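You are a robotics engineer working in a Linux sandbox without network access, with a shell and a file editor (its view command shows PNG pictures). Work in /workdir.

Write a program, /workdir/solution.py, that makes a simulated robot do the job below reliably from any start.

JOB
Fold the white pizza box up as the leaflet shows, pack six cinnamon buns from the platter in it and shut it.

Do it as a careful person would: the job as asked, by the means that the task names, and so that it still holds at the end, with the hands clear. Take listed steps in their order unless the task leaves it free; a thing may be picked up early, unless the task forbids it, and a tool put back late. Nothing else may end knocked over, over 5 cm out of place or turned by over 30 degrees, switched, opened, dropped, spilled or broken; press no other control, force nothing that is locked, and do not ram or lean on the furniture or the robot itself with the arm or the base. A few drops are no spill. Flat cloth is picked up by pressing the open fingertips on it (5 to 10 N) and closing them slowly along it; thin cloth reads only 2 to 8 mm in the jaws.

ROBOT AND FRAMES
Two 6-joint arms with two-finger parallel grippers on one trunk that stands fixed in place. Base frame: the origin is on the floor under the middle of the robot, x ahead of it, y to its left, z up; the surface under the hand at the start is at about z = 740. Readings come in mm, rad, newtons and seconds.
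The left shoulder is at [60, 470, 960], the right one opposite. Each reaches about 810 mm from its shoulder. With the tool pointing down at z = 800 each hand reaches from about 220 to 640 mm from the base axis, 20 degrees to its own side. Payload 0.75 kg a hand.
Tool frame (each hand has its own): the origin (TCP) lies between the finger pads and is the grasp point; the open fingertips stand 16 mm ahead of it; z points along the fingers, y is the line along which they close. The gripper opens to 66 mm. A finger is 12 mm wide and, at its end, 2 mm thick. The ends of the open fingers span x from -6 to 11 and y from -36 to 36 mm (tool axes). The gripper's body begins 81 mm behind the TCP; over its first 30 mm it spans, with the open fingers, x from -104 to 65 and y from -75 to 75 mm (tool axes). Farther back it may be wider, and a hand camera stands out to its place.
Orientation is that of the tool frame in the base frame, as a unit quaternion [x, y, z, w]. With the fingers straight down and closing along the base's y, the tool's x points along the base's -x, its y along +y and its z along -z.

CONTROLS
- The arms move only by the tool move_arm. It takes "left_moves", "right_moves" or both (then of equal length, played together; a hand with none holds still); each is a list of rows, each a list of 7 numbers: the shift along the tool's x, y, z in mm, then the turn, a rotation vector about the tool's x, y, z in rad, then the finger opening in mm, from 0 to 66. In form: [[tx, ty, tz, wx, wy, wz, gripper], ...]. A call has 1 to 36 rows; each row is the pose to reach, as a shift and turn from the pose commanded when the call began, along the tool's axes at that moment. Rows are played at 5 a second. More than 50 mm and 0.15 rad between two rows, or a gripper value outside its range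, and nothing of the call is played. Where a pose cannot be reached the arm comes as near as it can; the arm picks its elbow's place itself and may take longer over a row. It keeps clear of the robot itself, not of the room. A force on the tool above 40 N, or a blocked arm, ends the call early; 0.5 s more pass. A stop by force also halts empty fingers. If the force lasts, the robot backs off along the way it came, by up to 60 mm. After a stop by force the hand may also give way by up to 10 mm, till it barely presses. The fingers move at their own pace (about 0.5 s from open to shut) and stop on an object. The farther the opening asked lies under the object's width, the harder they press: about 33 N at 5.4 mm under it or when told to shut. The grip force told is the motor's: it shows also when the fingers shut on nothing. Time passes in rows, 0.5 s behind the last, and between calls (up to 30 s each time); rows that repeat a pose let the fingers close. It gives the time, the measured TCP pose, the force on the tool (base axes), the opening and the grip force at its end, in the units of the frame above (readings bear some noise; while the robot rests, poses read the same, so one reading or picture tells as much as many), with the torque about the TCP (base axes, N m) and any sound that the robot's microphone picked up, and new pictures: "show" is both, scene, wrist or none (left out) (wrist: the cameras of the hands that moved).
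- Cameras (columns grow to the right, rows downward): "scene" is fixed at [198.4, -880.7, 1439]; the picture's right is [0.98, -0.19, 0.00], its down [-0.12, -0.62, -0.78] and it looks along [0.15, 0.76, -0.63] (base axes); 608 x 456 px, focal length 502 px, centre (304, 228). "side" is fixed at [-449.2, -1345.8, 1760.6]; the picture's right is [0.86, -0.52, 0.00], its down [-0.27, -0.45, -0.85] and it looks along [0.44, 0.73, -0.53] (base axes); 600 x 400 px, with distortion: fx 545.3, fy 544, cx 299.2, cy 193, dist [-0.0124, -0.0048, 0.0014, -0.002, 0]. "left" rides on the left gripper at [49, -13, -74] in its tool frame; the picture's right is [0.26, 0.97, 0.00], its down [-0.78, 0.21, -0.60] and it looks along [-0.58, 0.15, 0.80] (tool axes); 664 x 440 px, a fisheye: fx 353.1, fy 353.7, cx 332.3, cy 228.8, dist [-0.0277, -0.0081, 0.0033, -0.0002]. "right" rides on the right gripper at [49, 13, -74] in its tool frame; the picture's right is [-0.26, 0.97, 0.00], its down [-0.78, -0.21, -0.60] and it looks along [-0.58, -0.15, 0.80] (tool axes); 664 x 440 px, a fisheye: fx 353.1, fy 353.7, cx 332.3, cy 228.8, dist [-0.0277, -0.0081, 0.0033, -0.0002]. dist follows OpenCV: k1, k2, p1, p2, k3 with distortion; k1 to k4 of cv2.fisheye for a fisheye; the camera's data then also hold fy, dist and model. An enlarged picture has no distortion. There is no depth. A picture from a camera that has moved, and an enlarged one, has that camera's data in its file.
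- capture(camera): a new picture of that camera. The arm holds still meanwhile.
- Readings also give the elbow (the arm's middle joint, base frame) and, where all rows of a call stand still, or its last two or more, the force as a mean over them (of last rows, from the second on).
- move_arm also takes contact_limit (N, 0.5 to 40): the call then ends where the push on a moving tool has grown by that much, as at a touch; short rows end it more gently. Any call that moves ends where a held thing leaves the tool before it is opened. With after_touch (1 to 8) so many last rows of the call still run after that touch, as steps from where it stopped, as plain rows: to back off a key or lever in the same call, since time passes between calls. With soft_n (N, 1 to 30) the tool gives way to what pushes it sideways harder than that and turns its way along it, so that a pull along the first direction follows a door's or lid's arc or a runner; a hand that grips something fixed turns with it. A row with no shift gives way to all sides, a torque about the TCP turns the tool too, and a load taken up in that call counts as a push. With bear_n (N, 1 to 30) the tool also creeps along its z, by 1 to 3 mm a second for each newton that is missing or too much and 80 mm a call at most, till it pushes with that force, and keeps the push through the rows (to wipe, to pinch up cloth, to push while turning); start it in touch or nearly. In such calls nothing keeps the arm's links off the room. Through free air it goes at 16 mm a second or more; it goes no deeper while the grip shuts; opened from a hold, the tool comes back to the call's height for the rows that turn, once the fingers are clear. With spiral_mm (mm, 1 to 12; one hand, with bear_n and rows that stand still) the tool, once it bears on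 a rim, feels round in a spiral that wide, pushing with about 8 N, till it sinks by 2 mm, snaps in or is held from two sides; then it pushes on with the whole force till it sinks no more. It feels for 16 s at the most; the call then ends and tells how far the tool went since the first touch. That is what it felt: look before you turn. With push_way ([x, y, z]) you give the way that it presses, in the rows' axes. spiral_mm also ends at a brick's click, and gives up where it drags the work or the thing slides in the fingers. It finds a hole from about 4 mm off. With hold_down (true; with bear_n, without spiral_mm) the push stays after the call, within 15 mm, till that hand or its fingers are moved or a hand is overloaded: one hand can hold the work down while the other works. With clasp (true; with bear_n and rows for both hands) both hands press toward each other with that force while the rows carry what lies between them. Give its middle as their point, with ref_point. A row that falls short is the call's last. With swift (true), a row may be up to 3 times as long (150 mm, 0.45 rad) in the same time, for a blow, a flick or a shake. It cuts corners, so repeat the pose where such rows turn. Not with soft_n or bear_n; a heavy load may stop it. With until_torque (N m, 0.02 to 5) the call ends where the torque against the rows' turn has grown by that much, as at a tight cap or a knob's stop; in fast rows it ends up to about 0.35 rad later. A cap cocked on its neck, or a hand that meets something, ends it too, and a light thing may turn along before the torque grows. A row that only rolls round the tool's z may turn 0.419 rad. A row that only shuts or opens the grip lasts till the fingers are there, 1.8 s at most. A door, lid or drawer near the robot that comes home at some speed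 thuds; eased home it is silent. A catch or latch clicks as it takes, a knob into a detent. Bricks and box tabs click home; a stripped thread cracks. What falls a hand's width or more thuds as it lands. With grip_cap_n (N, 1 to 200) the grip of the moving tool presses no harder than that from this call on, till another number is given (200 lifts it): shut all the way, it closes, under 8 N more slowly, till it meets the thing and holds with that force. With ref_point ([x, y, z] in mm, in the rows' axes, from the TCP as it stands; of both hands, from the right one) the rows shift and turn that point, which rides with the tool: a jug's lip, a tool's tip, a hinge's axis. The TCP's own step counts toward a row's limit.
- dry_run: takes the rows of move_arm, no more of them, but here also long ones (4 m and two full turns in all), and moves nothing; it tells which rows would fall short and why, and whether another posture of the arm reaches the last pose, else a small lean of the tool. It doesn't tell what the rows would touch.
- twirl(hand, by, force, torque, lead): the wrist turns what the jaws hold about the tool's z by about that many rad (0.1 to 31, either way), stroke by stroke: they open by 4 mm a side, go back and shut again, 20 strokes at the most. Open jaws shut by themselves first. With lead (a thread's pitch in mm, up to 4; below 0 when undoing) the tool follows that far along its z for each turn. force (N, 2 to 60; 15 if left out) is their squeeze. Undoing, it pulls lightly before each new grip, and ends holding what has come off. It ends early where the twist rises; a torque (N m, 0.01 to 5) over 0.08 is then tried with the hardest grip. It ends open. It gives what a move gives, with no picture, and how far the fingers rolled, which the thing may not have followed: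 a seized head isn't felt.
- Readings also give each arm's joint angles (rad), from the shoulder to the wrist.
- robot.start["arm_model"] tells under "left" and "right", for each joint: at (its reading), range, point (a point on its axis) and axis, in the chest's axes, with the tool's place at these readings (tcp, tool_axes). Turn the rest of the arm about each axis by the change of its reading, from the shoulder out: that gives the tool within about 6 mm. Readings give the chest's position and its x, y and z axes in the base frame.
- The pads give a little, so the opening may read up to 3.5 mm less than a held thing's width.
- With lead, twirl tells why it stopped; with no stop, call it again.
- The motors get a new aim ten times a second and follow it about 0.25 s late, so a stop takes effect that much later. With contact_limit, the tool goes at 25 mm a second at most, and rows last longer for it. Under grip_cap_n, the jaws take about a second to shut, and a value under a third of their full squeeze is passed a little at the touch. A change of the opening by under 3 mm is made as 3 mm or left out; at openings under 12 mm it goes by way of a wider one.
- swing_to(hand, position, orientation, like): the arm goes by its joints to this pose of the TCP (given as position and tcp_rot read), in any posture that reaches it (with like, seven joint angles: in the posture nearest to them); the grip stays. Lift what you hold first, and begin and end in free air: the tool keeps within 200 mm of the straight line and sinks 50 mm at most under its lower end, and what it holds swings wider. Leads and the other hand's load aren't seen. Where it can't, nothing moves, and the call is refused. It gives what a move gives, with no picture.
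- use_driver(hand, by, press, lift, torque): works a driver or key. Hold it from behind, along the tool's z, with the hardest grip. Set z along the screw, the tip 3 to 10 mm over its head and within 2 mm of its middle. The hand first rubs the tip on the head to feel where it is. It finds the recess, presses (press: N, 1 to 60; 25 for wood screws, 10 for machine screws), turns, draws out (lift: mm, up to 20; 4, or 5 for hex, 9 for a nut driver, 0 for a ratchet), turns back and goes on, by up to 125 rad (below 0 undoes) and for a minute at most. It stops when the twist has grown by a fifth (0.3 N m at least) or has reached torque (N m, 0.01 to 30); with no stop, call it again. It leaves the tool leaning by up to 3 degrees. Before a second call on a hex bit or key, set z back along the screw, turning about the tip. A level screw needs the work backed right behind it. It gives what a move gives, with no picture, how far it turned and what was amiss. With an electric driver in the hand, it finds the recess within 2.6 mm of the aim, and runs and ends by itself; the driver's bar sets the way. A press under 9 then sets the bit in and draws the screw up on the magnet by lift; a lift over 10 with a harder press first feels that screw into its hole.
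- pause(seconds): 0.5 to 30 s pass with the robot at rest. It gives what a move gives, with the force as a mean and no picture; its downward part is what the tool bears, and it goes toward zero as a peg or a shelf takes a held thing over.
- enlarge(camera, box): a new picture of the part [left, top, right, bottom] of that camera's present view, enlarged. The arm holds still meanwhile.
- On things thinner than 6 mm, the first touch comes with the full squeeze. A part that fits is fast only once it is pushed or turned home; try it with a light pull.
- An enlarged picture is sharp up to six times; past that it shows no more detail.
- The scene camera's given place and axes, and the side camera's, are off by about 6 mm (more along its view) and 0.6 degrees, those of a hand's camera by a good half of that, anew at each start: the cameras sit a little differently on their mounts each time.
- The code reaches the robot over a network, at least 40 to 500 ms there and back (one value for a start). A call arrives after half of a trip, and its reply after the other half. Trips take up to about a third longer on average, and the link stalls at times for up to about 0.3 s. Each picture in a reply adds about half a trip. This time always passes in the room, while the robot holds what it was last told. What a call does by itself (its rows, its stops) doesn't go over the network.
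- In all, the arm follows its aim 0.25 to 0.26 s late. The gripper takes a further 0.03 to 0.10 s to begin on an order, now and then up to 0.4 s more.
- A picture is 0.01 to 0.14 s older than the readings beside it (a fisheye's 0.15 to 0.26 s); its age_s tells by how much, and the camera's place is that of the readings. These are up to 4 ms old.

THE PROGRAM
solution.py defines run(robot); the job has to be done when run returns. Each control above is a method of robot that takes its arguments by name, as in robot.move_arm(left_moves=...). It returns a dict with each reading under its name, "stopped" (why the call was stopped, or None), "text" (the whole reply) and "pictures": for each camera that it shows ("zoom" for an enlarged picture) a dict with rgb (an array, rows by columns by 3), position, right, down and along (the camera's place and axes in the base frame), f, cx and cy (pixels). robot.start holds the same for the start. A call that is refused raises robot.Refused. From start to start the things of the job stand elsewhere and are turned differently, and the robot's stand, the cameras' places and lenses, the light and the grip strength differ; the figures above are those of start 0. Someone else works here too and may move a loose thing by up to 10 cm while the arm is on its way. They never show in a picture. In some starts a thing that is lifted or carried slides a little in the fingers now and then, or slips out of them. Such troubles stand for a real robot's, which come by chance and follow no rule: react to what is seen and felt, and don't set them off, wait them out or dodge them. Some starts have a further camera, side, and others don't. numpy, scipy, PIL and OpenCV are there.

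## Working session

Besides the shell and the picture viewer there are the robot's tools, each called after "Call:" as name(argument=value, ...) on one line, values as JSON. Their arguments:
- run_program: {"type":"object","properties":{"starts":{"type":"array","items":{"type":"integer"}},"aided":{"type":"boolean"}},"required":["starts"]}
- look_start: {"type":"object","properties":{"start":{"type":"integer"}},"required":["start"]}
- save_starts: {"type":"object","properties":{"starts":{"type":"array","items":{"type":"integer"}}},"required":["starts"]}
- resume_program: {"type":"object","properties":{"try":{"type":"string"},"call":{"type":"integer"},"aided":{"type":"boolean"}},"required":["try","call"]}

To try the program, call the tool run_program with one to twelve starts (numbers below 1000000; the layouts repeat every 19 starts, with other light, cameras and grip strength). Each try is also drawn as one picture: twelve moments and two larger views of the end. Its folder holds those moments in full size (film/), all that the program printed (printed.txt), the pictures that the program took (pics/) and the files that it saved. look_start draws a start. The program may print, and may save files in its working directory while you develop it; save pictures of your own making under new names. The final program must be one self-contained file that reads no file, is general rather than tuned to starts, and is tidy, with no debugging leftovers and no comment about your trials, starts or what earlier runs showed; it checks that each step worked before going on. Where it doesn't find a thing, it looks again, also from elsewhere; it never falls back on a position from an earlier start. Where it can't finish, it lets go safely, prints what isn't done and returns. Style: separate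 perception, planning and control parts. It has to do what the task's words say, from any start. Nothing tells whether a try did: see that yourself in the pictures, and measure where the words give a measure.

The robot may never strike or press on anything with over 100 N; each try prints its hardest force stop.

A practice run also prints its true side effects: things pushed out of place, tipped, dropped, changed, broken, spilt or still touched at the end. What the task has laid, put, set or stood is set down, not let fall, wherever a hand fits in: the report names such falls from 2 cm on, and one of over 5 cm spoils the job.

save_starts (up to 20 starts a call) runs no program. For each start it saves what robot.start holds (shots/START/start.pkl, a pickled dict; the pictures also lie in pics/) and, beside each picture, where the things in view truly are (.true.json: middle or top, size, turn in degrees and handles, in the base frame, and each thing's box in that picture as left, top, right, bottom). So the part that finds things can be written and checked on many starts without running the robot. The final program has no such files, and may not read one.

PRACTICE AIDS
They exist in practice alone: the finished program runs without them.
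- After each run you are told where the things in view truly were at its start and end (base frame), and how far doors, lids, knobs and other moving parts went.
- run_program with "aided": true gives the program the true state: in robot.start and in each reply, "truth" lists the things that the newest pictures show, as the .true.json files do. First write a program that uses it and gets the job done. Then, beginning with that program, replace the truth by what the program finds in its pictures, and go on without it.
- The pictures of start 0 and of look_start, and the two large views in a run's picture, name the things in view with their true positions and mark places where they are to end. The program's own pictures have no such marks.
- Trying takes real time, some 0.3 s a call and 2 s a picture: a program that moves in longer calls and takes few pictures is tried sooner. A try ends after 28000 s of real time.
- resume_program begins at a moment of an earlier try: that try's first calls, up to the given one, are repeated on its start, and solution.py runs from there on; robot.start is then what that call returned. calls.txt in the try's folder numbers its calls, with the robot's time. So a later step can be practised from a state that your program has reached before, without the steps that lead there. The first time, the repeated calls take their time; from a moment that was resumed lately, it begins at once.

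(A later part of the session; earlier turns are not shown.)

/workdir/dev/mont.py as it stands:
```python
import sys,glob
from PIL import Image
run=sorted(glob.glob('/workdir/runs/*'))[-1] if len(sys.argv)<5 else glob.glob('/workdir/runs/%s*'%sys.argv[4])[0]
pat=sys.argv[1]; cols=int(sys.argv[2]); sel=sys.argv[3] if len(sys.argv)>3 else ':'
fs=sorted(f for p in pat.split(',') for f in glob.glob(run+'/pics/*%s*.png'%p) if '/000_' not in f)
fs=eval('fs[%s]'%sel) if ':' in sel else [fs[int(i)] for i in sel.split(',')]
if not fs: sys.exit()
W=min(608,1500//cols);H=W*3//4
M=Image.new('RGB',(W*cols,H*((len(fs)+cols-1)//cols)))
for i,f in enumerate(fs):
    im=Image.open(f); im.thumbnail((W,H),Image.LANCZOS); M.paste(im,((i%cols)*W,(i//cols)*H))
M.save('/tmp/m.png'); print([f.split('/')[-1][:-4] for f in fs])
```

Call:
resume_program(try="040_start12", call=248, aided=true)

```text
start 12: the program ran to its end; ended at 896 s after 237 calls; force stops 1, the hardest at 40 N; side effects: buns box is still touched; buns box front is still touched; buns box inner is still touched; picture: runs/042_start12/film.png
truly, at the start (base frame, mm): white pizza box middle [437.0, -230.0, 741.0], turned -178.0 degrees; cinnamon bun middle [392.0, 38.0, 762.0], turned 165.0 degrees; white pizza box inside top [437.0, -231.0, 743.0], turned -178.0 degrees; cinnamon bun middle [561.0, 63.0, 762.0], turned 73.0 degrees; cinnamon bun middle [477.0, 50.0, 762.0], turned -61.0 degrees; cinnamon bun middle [548.0, 146.0, 762.0], turned 6.0 degrees; cinnamon bun middle [380.0, 121.0, 762.0], turned 98.0 degrees; cinnamon bun middle [464.0, 133.0, 762.0], turned -128.0 degrees; white pizza box right front ear middle [305.0, -122.0, 741.0], turned to -0.0 degrees (shut 90.0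, open 0.0); white pizza box right side middle [309.0, -234.0, 741.0], turned to 0.0 degrees (shut 90.0, open 0.0); white pizza box front wall middle [433.0, -116.0, 741.0], turned to -0.0 degrees (shut 90.0, open 0.0); white pizza box wall top middle [432.0, -86.0, 741.0], turned to -0.0 degrees (shut 90.0, open 0.0); white pizza box inner wall middle [431.0, -57.0, 741.0], turned to -0.0 degrees (shut 90.0, open 0.0); white pizza box right back ear middle [314.0, -347.0, 741.0], turned to 0.0 degrees (shut 90.0, open 0.0); white pizza box back wall middle [441.0, -343.0, 741.0], turned to -0.0 degrees (shut 90.0, open 0.0); platter middle [470.0, 92.0, 745.0], turned -82.0 degrees
truly, at the end (base frame, mm): white pizza box middle [323.0, -172.0, 741.0], turned -179.0 degrees; cinnamon bun middle [392.0, 38.0, 762.0], turned 165.0 degrees; white pizza box inside top [323.0, -174.0, 743.0], turned -179.0 degrees; cinnamon bun middle [561.0, 63.0, 762.0], turned 73.0 degrees; cinnamon bun middle [477.0, 50.0, 762.0], turned -61.0 degrees; cinnamon bun middle [548.0, 146.0, 762.0], turned 6.0 degrees; cinnamon bun middle [380.0, 121.0, 762.0], turned 98.0 degrees; cinnamon bun middle [464.0, 133.0, 762.0], turned -128.0 degrees; white pizza box wall top middle [321.0, -87.0, 798.0], turned to 1.8 degrees (shut 90.0, open 0.0); white pizza box inner wall middle [321.0, -114.0, 799.0], turned to 90.2 degrees (shut 90.0, open 0.0); white pizza box front wall middle [321.0, -86.0, 768.0], turned to 92.1 degrees (shut 90.0, open 0.0); white pizza box right front ear middle [243.0, -95.0, 773.0], turned to 99.9 degrees (shut 90.0, open 0.0); white pizza box left front ear middle [399.0, -92.0, 773.0], turned to 99.9 degrees (shut 90.0, open 0.0); white pizza box back wall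 middle [325.0, -285.0, 741.0], turned to 0.0 degrees (shut 90.0, open 0.0); white pizza box right side middle [216.0, -174.0, 768.0], turned to 78.8 degrees (shut 90.0, open 0.0); white pizza box left side middle [429.0, -170.0, 768.0], turned to 78.8 degrees (shut 90.0, open 0.0)
truly, parts that move: white pizza box right front ear turns from 90 (shut) to 0 (open) degrees: -0 at the start, -3.1 to 100.9 on the way, 99.9 at the end; white pizza box right side turns from 90 (shut) to 0 (open) degrees: 0 at the start, 0 to 87.1 on the way, 78.8 at the end; white pizza box front wall turns from 90 (shut) to 0 (open) degrees: -0 at the start, -0.1 to 92.5 on the way, 92.1 at the end; white pizza box wall top turns from 90 (shut) to 0 (open) degrees: -0 at the start, -0.3 to 9.4 on the way, 1.8 at the end; white pizza box inner wall turns from 90 (shut) to 0 (open) degrees: -0 at the start, -0 to 150.1 on the way, 90.2 at the end; white pizza box right back ear turns from 90 (shut) to 0 (open) degrees: 0 at the start, -3.1 to 0 on the way, -3.1 at the end; white pizza box back wall turns from 90 (shut) to 0 (open) degrees: -0 at the start, -0.6 to -0 on the way, 0 at the end; white pizza box left side turns from 90 (shut) to 0 (open) degrees: 81.8 at the start, 67.2 to 87.7 on the way, 78.8 at the end
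```

```bash
cd /workdir && dev/L 90 | grep -v '   down'; python3 dev/mont.py zoom 3
```

```text
runs/042_start12
look 251 r t457 [411 -242 2] d2,-3,-1 z0.6 a0.0,0.1 
   LOST
   LOST
   LOST
   LOST
look 265 r t490 [409 -245 2] d1,-3,-0 z0.5 a0.0,0.0 rfe 72/72
look 268 r t498 [409 -245 2] d1,-3,-0 z0.4 a0.0,0.1 
   LOST
look 280 r t523 [409 -248 2] d1,-3,-1 z1.0 a-0.0,0.0 lfe 67/67
look 283 r t529 [409 -248 2] d1,-3,-1 z0.5 a0.0,0.0 
look 292 r t548 [408 -251 2] d1,-2,-1 z0.5 a0.0,0.0 lfe 69/70
look 295 r t552 [408 -251 2] d1,-3,-1 z0.4 a0.0,0.0 
look 303 r t570 [408 -253 2] d1,-3,-1 z0.3 a0.0,0.0 lfe 72/72
look 306 r t573 [408 -253 2] d1,-3,-1 z0.4 a0.0,0.0 
look 315 r t592 [408 -255 2] d1,-3,-1 z0.2 a0.0,0.0 lfe 74/74
CKPT ears call 316 t594 real 159 [408 -255 742 2 t0] lfe 74 ls 68 rfe 72 rs 72
== roll
look 318 r t596 [408 -255 2] d1,-3,-1 z0.2 a0.0,-0.0 
   top tilt 54 g 48 iw 54
look 331 r t624 [406 -256 1] d1,-3,-0 z0.7 a0.0,-0.0 iw 21/24
   top tilt 54 g 41 iw 77
look 345 r t648 [405 -258 2] d1,-2,-1 z0.6 a0.0,-0.0 wt 4/-0 iw 34/38
   top tilt 28 g 3 iw 105
look 357 r t670 [402 -262 1] d1,-2,-1 z0.5 a0.0,-0.0 wt 25/0 iw 28/55
   top tilt 42 g 12 iw 145
look 366 r t686 [400 -267 1] d2,-2,-1 z-0.0 a0.0,0.1 wt 37/1 iw 39/76
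   top tilt 42 g 18 iw 150
look 375 r t703 [399 -269 1] d1,-3,-0 z-0.1 a0.0,-0.0 wt 8/1 iw 76/83
CKPT roll call 376 t706 real 124 [399 -269 742 1 t0] iw 83 lfe 73 ls 68 rfe 72 rs 72
== fw
look 378 r t707 [399 -269 1] d1,-3,-0 z0.1 a0.0,-0.0 wt 8/1 iw 76/83
   top tilt 28 g 39 fw 0
look 391 r t733 [398 -272 1] d1,-3,-0 z0.2 a0.0,-0.0 fw 1/0 wt 7/1 iw 76/83
   top tilt 41 g 39 fw 7
look 405 r t761 [394 -276 1] d1,-3,-0 z-0.2 a0.0,-0.0 fw 7/6 wt 7/1 iw 76/83
   top tilt 45 g 58 fw 52
look 419 r t791 [394 -277 2] d1,-2,-1 z-0.4 a-0.0,-0.0 fw 22/22 wt 8/2 iw 77/83
CKPT fw call 420 t794 real 92 [394 -277 742 2 t0] fw 22 iw 83 lfe 73 ls 68 rfe 72 rs 72
== square
look 423 r t798 [394 -277 2] d1,-2,-1 z-0.2 a-0.0,-0.0 iw 78/83
look 431 r t813 [391 -276 2] d-6,-3,-1 z0.1 a0.0,0.0 iw 77/83 rs 81/72 ls 73/82 lfe 79/73
look 439 r t829 [386 -277 1] d1,-2,-0 z-0.1 a0.0,-0.0 iw 77/83 rs 82/82 ls 81/82
CKPT square call 440 t832 real 32 [386 -277 742 1 t0] iw 83 lfe 73 ls 82 rbe -3 rfe 72 rs 82
== hold
slide left side [ 324. -172.] 0
look 449 r t847 [320 -173 1] d3,-1,-0 z0.1 a0.0,0.0 iw 77/83
margin 19.181400299072266
hold r t855 e0,2,2 F-3,-5,25 g 8.0 0.0 [322 -171 741 1 t0] fw 17 lfe 73 ls 82 rbe -3 rfe 72 rs 82
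look 454 l t858 [322 -171 1] d2,-1,-0 z0.3 a-0.0,-0.1 iw 78/83
CKPT hold call 455 t860 real 26 [322 -171 741 1 t0] fw 17 iw 83 ls 82 rbe -3 rfe 72 rs 82
== raising
down l t866 e-0,1,-1 F9,-9,-7 g 66.0 0.0 [322 -171 741 1 t0] fw 17 iw 83 lfe 73 ls 82 rfe 72 rs 82
raise (90,47) (143,6) l t868 e-0,1,-3 F-6,9,4 g 66.0 0.1 [322 -171 741 1 t0] fw 17 iw 83 lfe 73 ls 82 rfe 72 rs 82
raise (81,50) (133,9) l t870 e-2,-0,-0 F-0,1,-5 g 66.0 0.1 [322 -171 741 1 t0] fw 19 iw 83 lfe 73 ls 82 rfe 72 rs 82
raise (80,65) (128,20) l t871 e-2,-1,-1 F7,-11,-8 g 66.0 0.0 [322 -171 741 1 t0] fw 29 iw 83 lfe 73 ls 82 rfe 72 rs 82
raise (80,82) (121,30) l t874 e-1,0,-1 F-0,-1,-10 g 66.0 0.0 [322 -171 741 1 t0] fw 42 iw 83 lfe 75 ls 79 rfe 74 rs 78
raise (74,93) (112,39) l t876 e0,1,0 F-1,1,2 g 66.0 0.1 [322 -171 741 1 t0] fw 57 iw 83 lfe 79 ls 76 rfe 78 rs 75
raise (62,97) (100,43) l t878 e2,0,1 F-7,13,4 g 66.0 0.0 [322 -171 741 1 t0] fw 75 iw 83 lfe 85 ls 75 rfe 85 rs 74
raise (50,97) (88,43) l t881 e-0,-0,-1 F5,-3,-7 g 66.0 0.0 [322 -171 741 1 t0] fw 91 iw 77 lfe 95 ls 76 rfe 97 rs 75
   zoom [322 -171 741 1 t0] fw 91 iw 77 lfe 95 ls 76 rfe 97 rs 75
CKPT raising call 474 t883 real 27 [322 -171 741 1 t0] fw 91 iw 77 lfe 95 ls 76 rfe 97 rs 75
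== rolling
roll (50,86) (87,43) l t885 e-0,-1,1 F-6,14,5 g 57.2 0.9 [322 -171 741 1 t0] fw 92 iw 76 lfe 95 ls 76 rfe 97 rs 75
roll (50,76) (87,43) l t886 e-0,-1,2 F-7,14,4 g 49.4 1.1 [322 -171 741 1 t0] fw 92 iw 76 lfe 96 ls 76 rfe 97 rs 76
roll (49,67) (87,42) l t890 e1,-1,3 F2,-2,8 g 45.2 2.9 [322 -171 741 1 t0] fw 92 iw 79 lfe 99 ls 76 rfe 99 rs 76 wt 2
roll (49,63) (86,45) l t893 e2,-2,9 F-4,16,24 g 41.2 3.0 [322 -171 741 1 t0] fw 92 iw 83 lfe 101 ls 78 rfe 101 rs 78 wt 6
   zoom [322 -171 741 1 t0] fw 92 iw 83 lfe 101 ls 78 rfe 101 rs 78 wt 6
  . 484 l t895 F4,-7,-1 g 44.8 5.6 stopped in row 2 (left hand): the force on the tool passed its limit at 40 N (the readings are from   [323 -171 741
    ~~^^^^^^^^^^^^^^^^^^^^^^^^
  File "/workdir/dev/final.py", line 1014, in play
    steps = steps[self.send(rows, **options):]
                  ~~~~~~~~~^^^^^^^^^^^^^^^^^
  File "/workdir/dev/final.py", line 999, in send
    raise Stopped(why)
final.Stopped: stopped in row 2 (left hand): the force on the tool passed its limit at 40 N (the readings are from after the stop); the commanded pose

   zoom [323 -172 742 1 t0] fw 92 iw 90 lfe 100 ls 79 rfe 100 rs 79 wt 2
['532_zoom', '542_zoom', '544_zoom']
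```

```bash
cd /workdir && wc -l src/*.py dev/*.py && cat solution.py
```

```text
   297 src/a_geometry.py
   403 src/b_perception.py
   222 src/c_planning.py
   264 src/d_control.py
   163 src/e_job.py
   115 dev/arm0.py
     2 dev/build.py
    16 dev/cal0.py
    37 dev/cal1.py
    31 dev/cal2.py
     8 dev/ed.py
    70 dev/exp.py
  1349 dev/final.py
    53 dev/fing.py
   100 dev/h.py
    27 dev/kin0.py
    16 dev/lib0.py
    12 dev/mont.py
     9 dev/outline.py
    22 dev/rect.py
     8 dev/sag0.py
    13 dev/sag1.py
    21 dev/sag2.py
    20 dev/sag3.py
    17 dev/sag4.py
    13 dev/sol_exp1.py
    21 dev/t_cal.py
    19 dev/t_edge.py
     8 dev/t_find.py
    20 dev/t_obs.py
    23 dev/t_plan.py
    19 dev/tip0.py
    24 dev/tip1.py
    13 dev/top.py
    24 dev/v.py
    69 dev/vis0.py
    40 dev/x.py
    23 dev/x_roll.py
  3611 total
import sys; sys.path.insert(0,'/workdir/dev')
from x import *
spy()
def run(robot): stages(robot,Job,[('survey',Job.survey),('sides2',Job.fold_sides),('ears',lambda J:J.fold_ears('front')),('roll',lambda J:J.fold(ROLL)),('fw',lambda J:J.fold(FRONT_WALL)),('square',square),('hold',hold),('raising',raising),('rolling',rolling),('release',release)])
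```

```bash
cd /workdir && cat src/a_geometry.py && cat src/c_planning.py
```

```text
"""Fold a pizza box, pack six buns in it and shut it.

The file has four parts: geometry and models, perception, control, and the plan of the job.
Lengths are in mm, forces in N and angles in degrees, except for the arms' joints (rad).
"""
import contextlib
import itertools
import re

import cv2
import numpy as np
from scipy.ndimage import gaussian_filter, map_coordinates
from scipy.optimize import least_squares
from scipy.spatial.transform import Rotation


class Failed(Exception):
    """A step could not be done."""


# ======================================================================================
# Geometry and models
# ======================================================================================

TABLE = 740.0
DOWN = np.diag([-1.0, 1.0, -1.0])       # fingers down, closing along y
TIP_X, TIP_Z = 3.8, 16.0                # middle of the fingertips in the tool frame
OPEN = 66.0
PLATTER, PLATTER_TOP = np.array([260.0, 170.0]), TABLE + 10
BUN_RADIUS, BUN_HEIGHT = 25.0, 24.0


def sin(degrees):
    return np.sin(np.radians(degrees))


def cos(degrees):
    return np.cos(np.radians(degrees))


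def unit(vector):
    vector = np.asarray(vector, float)
    return vector / (np.linalg.norm(vector, axis=-1, keepdims=True) + 1e-12)


def rot_x(degrees):
    c, s = cos(degrees), sin(degrees)
    return np.array([[1, 0, 0], [0, c, -s], [0, s, c]])


def rot_y(degrees):
    c, s = cos(degrees), sin(degrees)
    return np.array([[c, 0, s], [0, 1, 0], [-s, 0, c]])


def rot_z(degrees):
    c, s = cos(degrees), sin(degrees)
    return np.array([[c, -s, 0], [s, c, 0], [0, 0, 1]])


def pose(position, rotation=np.eye(3)):
    frame = np.eye(4)
    frame[:3, :3], frame[:3, 3] = rotation, position
    return frame


def on_table(x, y, yaw):
    return pose([x, y, TABLE], rot_z(yaw))


def carry(frame, points):
    return np.asarray(points, float) @ frame[:3, :3].T + frame[:3, 3]


def from_twist(twist):
    return pose(twist[:3], Rotation.from_rotvec(twist[3:]).as_matrix())


def twist_between(start, end):
    """Shift and rotation vector that lead from one pose to another, in the first one's axes."""
    step = np.linalg.inv(start) @ end
    return np.r_[step[:3, 3], Rotation.from_matrix(step[:3, :3]).as_rotvec()]


def poses_between(start, end, step, turn):
    twist = twist_between(start, end)
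    count = max(1, int(np.ceil(max(np.linalg.norm(twist[:3]) / step, np.linalg.norm(twist[3:]) / turn))))
    return [start @ from_twist(twist * k / count) for k in range(1, count + 1)]


def tool_pose(frame, point, rotation, finger=0.0):
    """Tool pose that puts the fingertip at tool y = `finger` on a point of a frame."""
    return frame @ pose(np.asarray(point, float) - rotation @ [TIP_X, finger, TIP_Z], rotation)


class Kinematics:
    """One arm's six joints: waist, shoulder, elbow, forearm roll, wrist pitch and wrist roll."""

    UPPER, FORE, HAND = np.array([59.55, 0, 300.0]), 300.0, 199.8
    LOW = np.array([-3.0, -1.8, 0.45, -3.0, 0.0, -3.0])
    HIGH = np.array([3.0, 1.2, 3.05, 3.0, 2.15, 3.0])

    def __init__(self, side):
        self.shoulder = np.array([60.0, 470.0 if side == "left" else -470.0, 960.0])

    def chain(self, joints):
        """The tool's pose, the joints' axes and a point on each."""
        links = ([0, 0, 0], [0, 0, 0], self.UPPER, [0, 0, self.FORE], [0, 0, 0], [0, 0, 0])
        rotation, point, axes, points = np.eye(3), self.shoulder, [], []
        for angle, link, axis in zip(np.degrees(joints), links, (2, 1, 1, 2, 1, 2)):
            point = point + rotation @ link
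            rotation = rotation @ (rot_z if axis == 2 else rot_y)(angle)
            axes.append(rotation[:, axis])
            points.append(point)
        return pose(point + self.HAND * rotation[:, 2], rotation), np.array(axes), np.array(points)

    def forward(self, joints):
        return self.chain(joints)[0]

    def inverse(self, tool):
        """Joint angles for a tool pose; beyond its reach the arm is taken as stretched."""
        wrist = tool[:3, 3] - self.HAND * tool[:3, 2] - self.shoulder
        upper, crank = np.linalg.norm(self.UPPER), np.arctan2(self.UPPER[0], self.UPPER[2])
        bend = np.arccos(np.clip((wrist @ wrist - upper ** 2 - self.FORE ** 2) / (2 * upper * self.FORE), -1, 1))
        waist = np.arctan2(wrist[1], wrist[0])
        shoulder = (np.arctan2(np.hypot(*wrist[:2]), wrist[2]) - crank
                    - np.arctan2(self.FORE * np.sin(bend), upper + self.FORE * np.cos(bend)))
        rest = (rot_z(np.degrees(waist)) @ rot_y(np.degrees(shoulder + bend + crank))).T @ tool[:3, :3]
        return np.array([waist, shoulder, bend + crank, np.arctan2(rest[1, 2], rest[0, 2]),
                         np.arccos(np.clip(rest[2, 2], -1, 1)), np.arctan2(rest[2, 1], -rest[2, 0])])

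    def reaches(self, tool):
        joints = self.inverse(tool)
        return bool(np.all(joints > self.LOW) and np.all(joints < self.HIGH))

    def gravity(self, joints):
        """Torque of the arm's own weight on each joint (N m)."""
        tool, axes, points = self.chain(joints)
        masses = ((0.8, (points[1] + points[2]) / 2, 2), (0.7, (points[2] + points[4]) / 2, 3),
                  (0.9, 0.65 * points[4] + 0.35 * tool[:3, 3], 5))
        torque = np.zeros(6)
        for mass, middle, borne_by in masses:
            arms = (middle - points[:borne_by]) / 1000
            torque[:borne_by] -= 9.81 * mass * (arms[:, 1] * axes[:borne_by, 0] - arms[:, 0] * axes[:borne_by, 1])
        return torque


# The blank lies in the box frame: origin under the middle of the base, u across, v toward the
# front wall. "Right" is the side with u < 0.
CARD = 2.8
HALF_WIDTH, HALF_DEPTH, WALL = 101.5, 86.5, 53.5
LID_HINGE, LID_HALF_WIDTH, LID_DEPTH = -140.5, 97.5, 162.0


class Panel:
    """A convex piece of the blank. Its hinge passes through `hinge`, square to `outward`."""

    SPACING = 6.0

    def __init__(self, name, parent, hinge, outward, corners, creases, holes=()):
        self.name, self.parent = name, parent
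        self.hinge, self.outward = np.array([*hinge, CARD / 2]), np.array([*outward, 0.0])
        corners = np.array(corners, float)
        sides = self.sides_of(corners)
        self.corners = np.array([[*c, z] for c in corners for z in (0, CARD)])
        self.planes = np.array([[0, 0, 1, -CARD], [0, 0, -1, 0]] + [[*n, 0, -n @ a] for a, _, n in sides])
        self.white = np.array([True, True] + [k in creases for k in range(len(sides))])
        edges = [(*side, z, False) for side in sides for z in (0, CARD)]
        edges += [(a, b, -n, CARD, True) for hole in holes for a, b, n in self.sides_of(np.array(hole, float))]
        points, tangents, normals, in_hole = [], [], [], []
        for a, b, normal, z, hole in edges:
            count = int(np.linalg.norm(b - a) / self.SPACING)
            for share in (np.arange(count) + 1) / (count + 1):
                points.append([*(a + share * (b - a)), z])
                tangents.append([*unit(b - a), 0])
                normals.append([*normal, 0])
                in_hole.append(hole)
        self.points, self.tangents, self.normals, self.in_hole = map(np.array, (points, tangents, normals, in_hole))

    @staticmethod
    def sides_of(corners):
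        sides = []
        for a, b in zip(corners, np.roll(corners, -1, 0)):
            normal = unit([b[1] - a[1], a[0] - b[0]])
            sides.append((a, b, normal * np.sign(normal @ (a - corners.mean(0)))))
        return sides

    def bent(self, angle):
        axes = np.stack([self.outward, np.cross([0, 0, 1], self.outward), [0, 0, 1]], 1)
        rotation = axes @ rot_y(-angle) @ axes.T
        return pose(self.hinge - rotation @ self.hinge, rotation)


def blank_panels():
    def strip(name, parent, near, far, near_half, far_half, creases):
        corners = [(-near_half, near), (near_half, near), (far_half, far), (-far_half, far)]
        return Panel(name, parent, (0, near), (0, np.sign(far - near)), corners, creases)

    slots = [[(s * 37.7, 78), (s * 74.7, 78), (s * 74.7, 82.8), (s * 37.7, 82.8)] for s in (-1, 1)]
    base = [(s * HALF_WIDTH, t * HALF_DEPTH) for s, t in ((-1, -1), (1, -1), (1, 1), (-1, 1))]
    panels = [Panel("base", None, (0, 0), (1, 0), base, range(4), slots),
              strip("front wall", "base", HALF_DEPTH, 140, 102.8, 102.8, (0, 2)),
              strip("wall top", "front wall", 140, 147, 99, 99, (0, 2)),
              strip("inner wall", "wall top", 147, 197.5, 98.8, 96.0, (0,)),
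              strip("back wall", "base", -HALF_DEPTH, LID_HINGE, 101.6, 101.6, (0, 2)),
              strip("lid", "back wall", LID_HINGE, LID_HINGE - LID_DEPTH, LID_HALF_WIDTH, LID_HALF_WIDTH, range(4)),
              strip("lid flap", "lid", LID_HINGE - LID_DEPTH, -347.5, 93.3, 81, (0,))]
    side = [(HALF_WIDTH, -83.6), (HALF_WIDTH, 83.6), (155.0, 83.6), (155.0, -83.6)]
    ear = [(105.4, 83.6), (153.1, 83.6), (153.1, 123.0), (143.1, 143.2), (105.4, 143.2)]
    wing = [(LID_HALF_WIDTH, -146), (LID_HALF_WIDTH, -296.5), (142.7, -278.2), (142.7, -194.8), (133.1, -176.8),
            (124.1, -163.3), (115.0, -153.4), (106.7, -147.6)]
    tab = [(38.3, 197.5), (74.8, 197.5), (71.5, 200.6), (41.2, 200.6)]
    for hand, s in (("right", -1), ("left", 1)):
        panels += [Panel(f"{hand} side", "base", (s * HALF_WIDTH, 0), (s, 0), np.multiply(side, (s, 1)), (0, 1, 3)),
                   Panel(f"{hand} lid wing", "lid", (s * LID_HALF_WIDTH, 0), (s, 0), np.multiply(wing, (s, 1)), (0,)),
                   Panel(f"{hand} tab", "inner wall", (0, 197.5), (0, 1), np.multiply(tab, (s, 1)), (0,))]
        panels += [Panel(f"{hand} {end} ear", f"{hand} side", (0, t * 83.6), (0, t), np.multiply(ear, (s, t)), (0,))
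                   for end, t in (("front", 1), ("back", -1))]
    return {panel.name: panel for panel in panels}


PANELS = blank_panels()
HINGES = [name for name in PANELS if name != "base" and not name.endswith("tab")]


def hanging_on(names):
    """The named panels and all that hang on them."""
    found = []
    for name, panel in PANELS.items():
        if name in names or panel.parent in found:
            found.append(name)
    return found


class Box:
    """Where the box stands and how far each of its creases is bent."""

    def __init__(self, x, y, yaw, angles=None):
        self.x, self.y, self.yaw = x, y, yaw
        self.angles = dict(angles or dict.fromkeys(HINGES, 0.0))

    @property
    def frame(self):
        return on_table(self.x, self.y, self.yaw)

    def moved(self, x, y, yaw):
        return Box(x, y, yaw, self.angles)

    def bent(self, angles):
        return Box(self.x, self.y, self.yaw, {**self.angles, **angles})

    def panel_frames(self):
        frames = {None: self.frame}
        for name, panel in PANELS.items():
            frames[name] = frames[panel.parent] @ panel.bent(self.angles.get(name, 0.0))
        return frames

    def corners(self, names=PANELS):
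        frames = self.panel_frames()
        return np.concatenate([carry(frames[name], PANELS[name].corners) for name in names])

    def first_hits(self, origin, rays):
        """For each ray: the distance to the card, and whether it meets a white face there."""
        frames = self.panel_frames()
        nearest, white = np.full(len(rays), np.inf), np.zeros(len(rays), bool)
        for name, panel in PANELS.items():
            planes = panel.planes @ np.linalg.inv(frames[name])
            slope = rays @ planes[:, :3].T
            crossing = -(planes @ [*origin, 1]) / np.where(abs(slope) < 1e-9, 1e-9, slope)
            entries = np.where(slope < 0, crossing, -np.inf)
            entry, leaving = entries.max(1), np.where(slope >= 0, crossing, np.inf).min(1)
            hit = (entry < leaving) & (entry > 0) & (entry < nearest)
            nearest[hit], white[hit] = entry[hit], panel.white[entries.argmax(1)[hit]]
        return nearest, white

    def footprint(self, grid, margin=0.0):
        """Mask of the cells of a table grid that lie under the card."""
        mask = np.zeros(grid.shape, np.uint8)
        for name in PANELS:
            cells = np.round(grid.cells(self.corners([name])) * 16).astype(np.int32)
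            cv2.fillConvexPoly(mask, cv2.convexHull(cells), 1, shift=4)
        return cv2.distanceTransform(1 - mask, cv2.DIST_L2, 3) * grid.step <= margin


class Grid:
    """Square cells over a part of the table; columns run along x and rows along y."""

    def __init__(self, x_range, y_range, step):
        self.origin, self.step = np.array([x_range[0], y_range[0]], float), step
        self.xy = np.stack(np.meshgrid(np.arange(*x_range, step), np.arange(*y_range, step)), -1)
        self.shape = self.xy.shape[:2]

    def cells(self, points):
        return (np.asarray(points)[..., :2] - self.origin) / self.step

    def points(self, height):
        return np.dstack([self.xy, np.full(self.shape, height)])


# ======================================================================================
# Planning
# ======================================================================================

ACROSS = rot_z(90) @ DOWN               # fingers down, closing along x
CLEAR = 110.0                           # fingertips this far above the card pass over the walls


def view_pose(arm, target, rotation, height, ahead=16):
    """Tool pose whose camera is `height` over the table and has the target `ahead` degrees off the fingers' line."""
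    ray = rotation @ [-sin(ahead), 0, cos(ahead)]
    camera = np.array([*target[:2], TABLE]) + ray * height / ray[2]
    tool = pose(camera - rotation @ arm.mount[:3, 3], rotation)
    tool[0, 3] = np.clip(tool[0, 3], 285, 450)
    for _ in range(40):
        if not arm.kinematics.reaches(tool):
            tool[:2, 3] += 10 * unit(arm.kinematics.shoulder[:2] - tool[:2, 3])
    return tool


def calibration_views(arm, box):
    """Poses that show the blank from many directions, so that each joint's offset tells."""
    views = {"right": ((0, 0, 0, 360, 14), (-25, -15, -15, 290, 12), (0, 0, -15, 260, 14), (45, 25, 0, 300, 14),
                       (90, 0, -22, 300, 20), (90, 0, 0, 330, 20), (90, 0, 0, 230, 25)),
             "left": ((-90, 0, 0, 380, 30), (-120, -10, -10, 330, 25), (-90, 0, -20, 330, 20),
                      (-50, 0, -15, 330, 22), (-30, -25, -10, 280, 20), (0, -35, 0, 330, 12))}[arm.side]
    target = carry(box.frame, [0, 60 if arm.side == "left" else 0, 0])
    return [view_pose(arm, target, rot_z(yaw) @ rot_x(side) @ rot_y(lean) @ DOWN, height, ahead)
            for yaw, side, lean, height, ahead in views]


def tips_at(first, second, roll=0.0):
    """Tool pose and opening that put the two fingertips on two points, the tool's y pointing toward +v."""
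    first, second = np.array(first, float), np.array(second, float)
    across = unit(second - first) * np.sign(second[1] - first[1])
    along = unit([0, 0, -1] + across * across[2])
    rotation = np.stack([np.cross(across, along), across, along], 1) @ rot_y(roll)
    return tool_pose(np.eye(4), (first + second) / 2, rotation), np.linalg.norm(second - first)


def raised(tool, height):
    return pose([0, 0, height]) @ tool


class Crease:
    """A crease that is worked with one fingertip on the card beside it and the other on the flap's edge.

    Card springs back, so a flap is raised in several goes and at last folded over to `overfold`
    and, if `pressed`, pressed down there.
    """

    def __init__(self, name, middle, inward, length, goal, overfold=None, pressed=False, flip=False, panels=(),
                 insets=(7, 14), tilt=54):
        self.name, self.length, self.goal, self.overfold, self.pressed = name, length, goal, overfold, pressed
        self.frame, self.panels = pose([*middle, CARD], rot_z(inward)), [name, *panels]
        self.insets, self.tilt = insets, tilt
        self.rotation, self.inner_finger = rot_z(-90 if flip else 90) @ DOWN, 0.5 if flip else -0.5

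    def angle(self, box):
        return box.angles[self.name] + (box.angles["wall top"] if self.name == "inner wall" else 0)

    def overhang(self, box):
        """How far beyond the crease the flap reaches."""
        return -carry(np.linalg.inv(box.frame @ self.frame), box.corners(self.panels))[:, 0].min()

    def hand(self, inset, tilt, gap, height=0.0):
        return tool_pose(self.frame, [inset, 0, height], rot_y(tilt) @ self.rotation, self.inner_finger * gap)

    def tilt_of(self, tool):
        inward = self.frame[:3, :3].T @ tool[:3, 1] * self.inner_finger
        return np.degrees(np.arctan2(-inward[2], inward[0]))

    def key_poses(self):
        return [self.hand(7, 0, OPEN), self.hand(7, self.tilt, 55), self.hand(self.length - 5, 40, 30)]


SIDES = [Crease("left side", (HALF_WIDTH, 0), 180, WALL, 82, 148, pressed=True, flip=True),
         Crease("right side", (-HALF_WIDTH, 0), 0, WALL, 82, 148, pressed=True)]
ROLL = Crease("inner wall", (-16, 147), -90, 50.5, 84, 160, insets=(2, 2))
FRONT_WALL = Crease("front wall", (-16, HALF_DEPTH), -90, 61, 13, panels=["wall top", "inner wall"], tilt=45)
LID_FLAPS = [Crease("lid flap", (-16, LID_HINGE - LID_DEPTH), 90, 45, 85, 165, flip=True),
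             Crease("left lid wing", (LID_HALF_WIDTH, -236), 180, 45.2, 75, 160, flip=True),
             Crease("right lid wing", (-LID_HALF_WIDTH, -236), 0, 45.2, 75, 160)]


class Ear:
    """An ear is swept inward by one fingertip, which circles the other one as that presses on the base."""

    PIVOT = (15, -43)
    SWEEP = [(-23, 10), (-10, 17), (0, 20), (14, 19), (25, 8), (30, -8), (33, -22), (32, -34)]
    RETURN = [(32, -34), (33, -28), (33, -21), (32, -14), (31, -7), (30, 0), (28, 7), (26, 14)]

    def __init__(self, hand, end):
        self.name, self.signs = f"{hand} {end} ear", (1 if hand == "left" else -1, 1 if end == "front" else -1)
        self.middle = np.array([70 * self.signs[0], 75 * self.signs[1], 0])

    def hand(self, tip):
        """Tool pose and opening with the sweeping fingertip so far inside the side and beyond the ear's crease."""
        def point(inside, beyond, height):
            return self.signs[0] * (HALF_WIDTH - inside), self.signs[1] * (83.7 + beyond), CARD + height

        return tips_at(point(*self.PIVOT, 0), point(*tip, 0.06 * np.linalg.norm(np.subtract(tip, self.PIVOT))))

    def path(self):
        sweep = [tip for a, b in zip(self.SWEEP, self.SWEEP[1:]) for tip in np.linspace(a, b, 4)[1:]]
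        return [self.hand(tip) for tip in sweep + self.RETURN]

    def key_poses(self):
        return [self.hand(tip)[0] for tip in self.SWEEP[::2] + self.SWEEP[-1:]]


class RollOver:
    """The left hand's way of standing the front wall up and rolling the inner wall down over the ears."""

    ACROSS_AT, LEANS = -5.0, (38.0, 55.0)
    HOLD = tool_pose(np.eye(4), [-15, -25, CARD], rot_x(30) @ DOWN, -5)
    LOCKED = {name: 90.0 for name in ("front wall", "wall top", "inner wall", "left side", "right side",
                                      "left front ear", "right front ear")}

    @classmethod
    def hand(cls, outer, inner):
        """Tool pose and opening for the fingertips' (v, height) outside and inside the wall."""
        lean = np.degrees(np.arctan2(inner[1] - outer[1], outer[0] - inner[0]))
        return tips_at([cls.ACROSS_AT, *inner], [cls.ACROSS_AT, *outer], np.interp(lean, (5, 35), (-25, 0)))

    @classmethod
    def behind_wall(cls, angle, radius):
        outer = np.array([HALF_DEPTH + radius * cos(angle) + CARD / 2, CARD / 2 + radius * sin(angle)])
        lean = np.interp(angle, (15, 50), cls.LEANS)
        return cls.hand(outer, outer + OPEN * np.array([-cos(lean), sin(lean)]))

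    @classmethod
    def approach(cls):
        return cls.behind_wall(7, 62)[0]

    @classmethod
    def raising(cls):
        return [cls.behind_wall(8, 54)] + [cls.behind_wall(angle, 47 - angle / 18) for angle in range(10, 91, 16)]

    @classmethod
    def rolling(cls):
        outside = HALF_DEPTH + CARD / 2
        tips = [(42, 51, 85), (41, 51, 74), (40, 51, 64), (37, 52, 54), (34, 54, 45), (30, 59, 36), (26, 65, 30),
                (25, 71, 27), (25, 77, 26)]
        return [cls.hand((outside, height), inner) for height, *inner in tips]

    @classmethod
    def key_poses(cls):
        return [cls.approach(), cls.rolling()[-1][0]]


def handle(side):
    """Tool pose, in the box frame, that holds a standing side between the fingers."""
    return tool_pose(np.eye(4), [HALF_WIDTH if side == "left side" else -HALF_WIDTH, 0, 24], ACROSS)


DRAG = tool_pose(np.eye(4), [0, -40, CARD], ACROSS)


class Room:
    """Tells how much space the box and the hands have at any place on the table."""

    STAND_FOOT, STAND_TOP, ARM_REACH = 125.0, 182.0, 590.0       # the robot's stand ends at these x
    HAND = np.array([(x, y, -81) for x in (-104, -20, 65) for y in (-75, 0, 75)]
                    + [(x, y, -200) for x in (-40, 40) for y in (-40, 40)] + [(4, -45, 0), (4, 45, 0)])

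    def __init__(self, standing, platter):
        self.standing, self.to_standing = standing, self.distances(standing)
        self.set_platter(platter)

    def set_platter(self, platter):
        self.platter, self.to_anything = platter, self.distances(self.standing | platter_mask(WORK_AREA, platter))

    @staticmethod
    def distances(mask):
        outside, inside = (cv2.distanceTransform(np.uint8(m), cv2.DIST_L2, 5) for m in (~mask, mask))
        return np.minimum(outside - inside, 100) * WORK_AREA.step

    def margins(self, places, box, hands):
        """The least clearance of the card and of the (arm, pose in the box frame) pairs at each (x, y, yaw)."""
        places = np.atleast_2d(places)

        def placed(points):
            flat = (points[:, 0] + 1j * points[:, 1]) * np.exp(1j * np.radians(places[:, 2:]))
            return np.stack([flat.real + places[:, :1], flat.imag + places[:, 1:2]], -1)

        def clearance(points, distances, edge):
            xy = placed(points)
            cells = np.clip(np.round(WORK_AREA.cells(xy)).astype(int), 0, np.subtract(distances.shape[::-1], 1))
            return np.minimum(distances[cells[..., 1], cells[..., 0]], xy[..., 0] - edge).min(1, initial=np.inf)

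        outline = cv2.convexHull(np.float32(box.moved(0, 0, 0).corners()[:, :2]))[:, 0]
        outline = np.concatenate([np.linspace(a, b, int(np.linalg.norm(b - a) / 40) + 1, endpoint=False)
                                  for a, b in zip(outline, np.roll(outline, -1, 0))])
        margins = [clearance(outline, self.to_anything, self.STAND_FOOT)]
        for arm, tool in hands:
            points, wrist = carry(tool, self.HAND), carry(tool, [[0, 0, -Kinematics.HAND]])
            reach = np.linalg.norm(placed(wrist)[:, 0] - arm.kinematics.shoulder[:2], axis=1)
            margins += [clearance(points[points[:, 2] < 45], self.to_anything, self.STAND_FOOT),
                        clearance(points[:9], self.to_standing, self.STAND_TOP),
                        clearance(points[9:], self.to_standing, 0),
                        self.ARM_REACH - np.hypot(reach, TABLE + wrist[0, 2] - arm.kinematics.shoulder[2])]
        return np.min(margins, 0)

    def margin(self, box, hands):
        return self.margins([box.x, box.y, box.yaw], box, hands)[0]

    def best_place(self, box, hands, mover, may_turn, later=()):
        """The roomiest place for the hands' work, and if possible for later work, that the mover can slide the box to."""
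        here = np.array([box.x, box.y, box.yaw])
        yaws = np.r_[box.yaw, np.arange(-16, 17, 4)] if may_turn else [box.yaw]
        places = np.array(list(itertools.product(np.arange(300, 521, 6), np.arange(-300, -60, 8), yaws)), float)
        tightest = np.min([self.margins(here + share * (places - here), box, [mover])
                           for share in (0.15, 0.35, 0.6, 0.8, 1)], 0)
        places = np.vstack([here, places[tightest > min(2, self.margin(box, [mover]) - 2)]])
        margins = self.margins(places, box, hands)
        scores = (np.minimum(margins, 12) + np.minimum(margins, 28) + 0.6 * np.clip(self.margins(places, box, later), -10, 20)
                  - 0.02 * np.linalg.norm((places - here)[:, :2], axis=1) - 0.04 * abs(places[:, 1] + 200)
                  - 0.7 * abs(places[:, 2]))
        return box.moved(*places[scores.argmax()]), scores.max()
```

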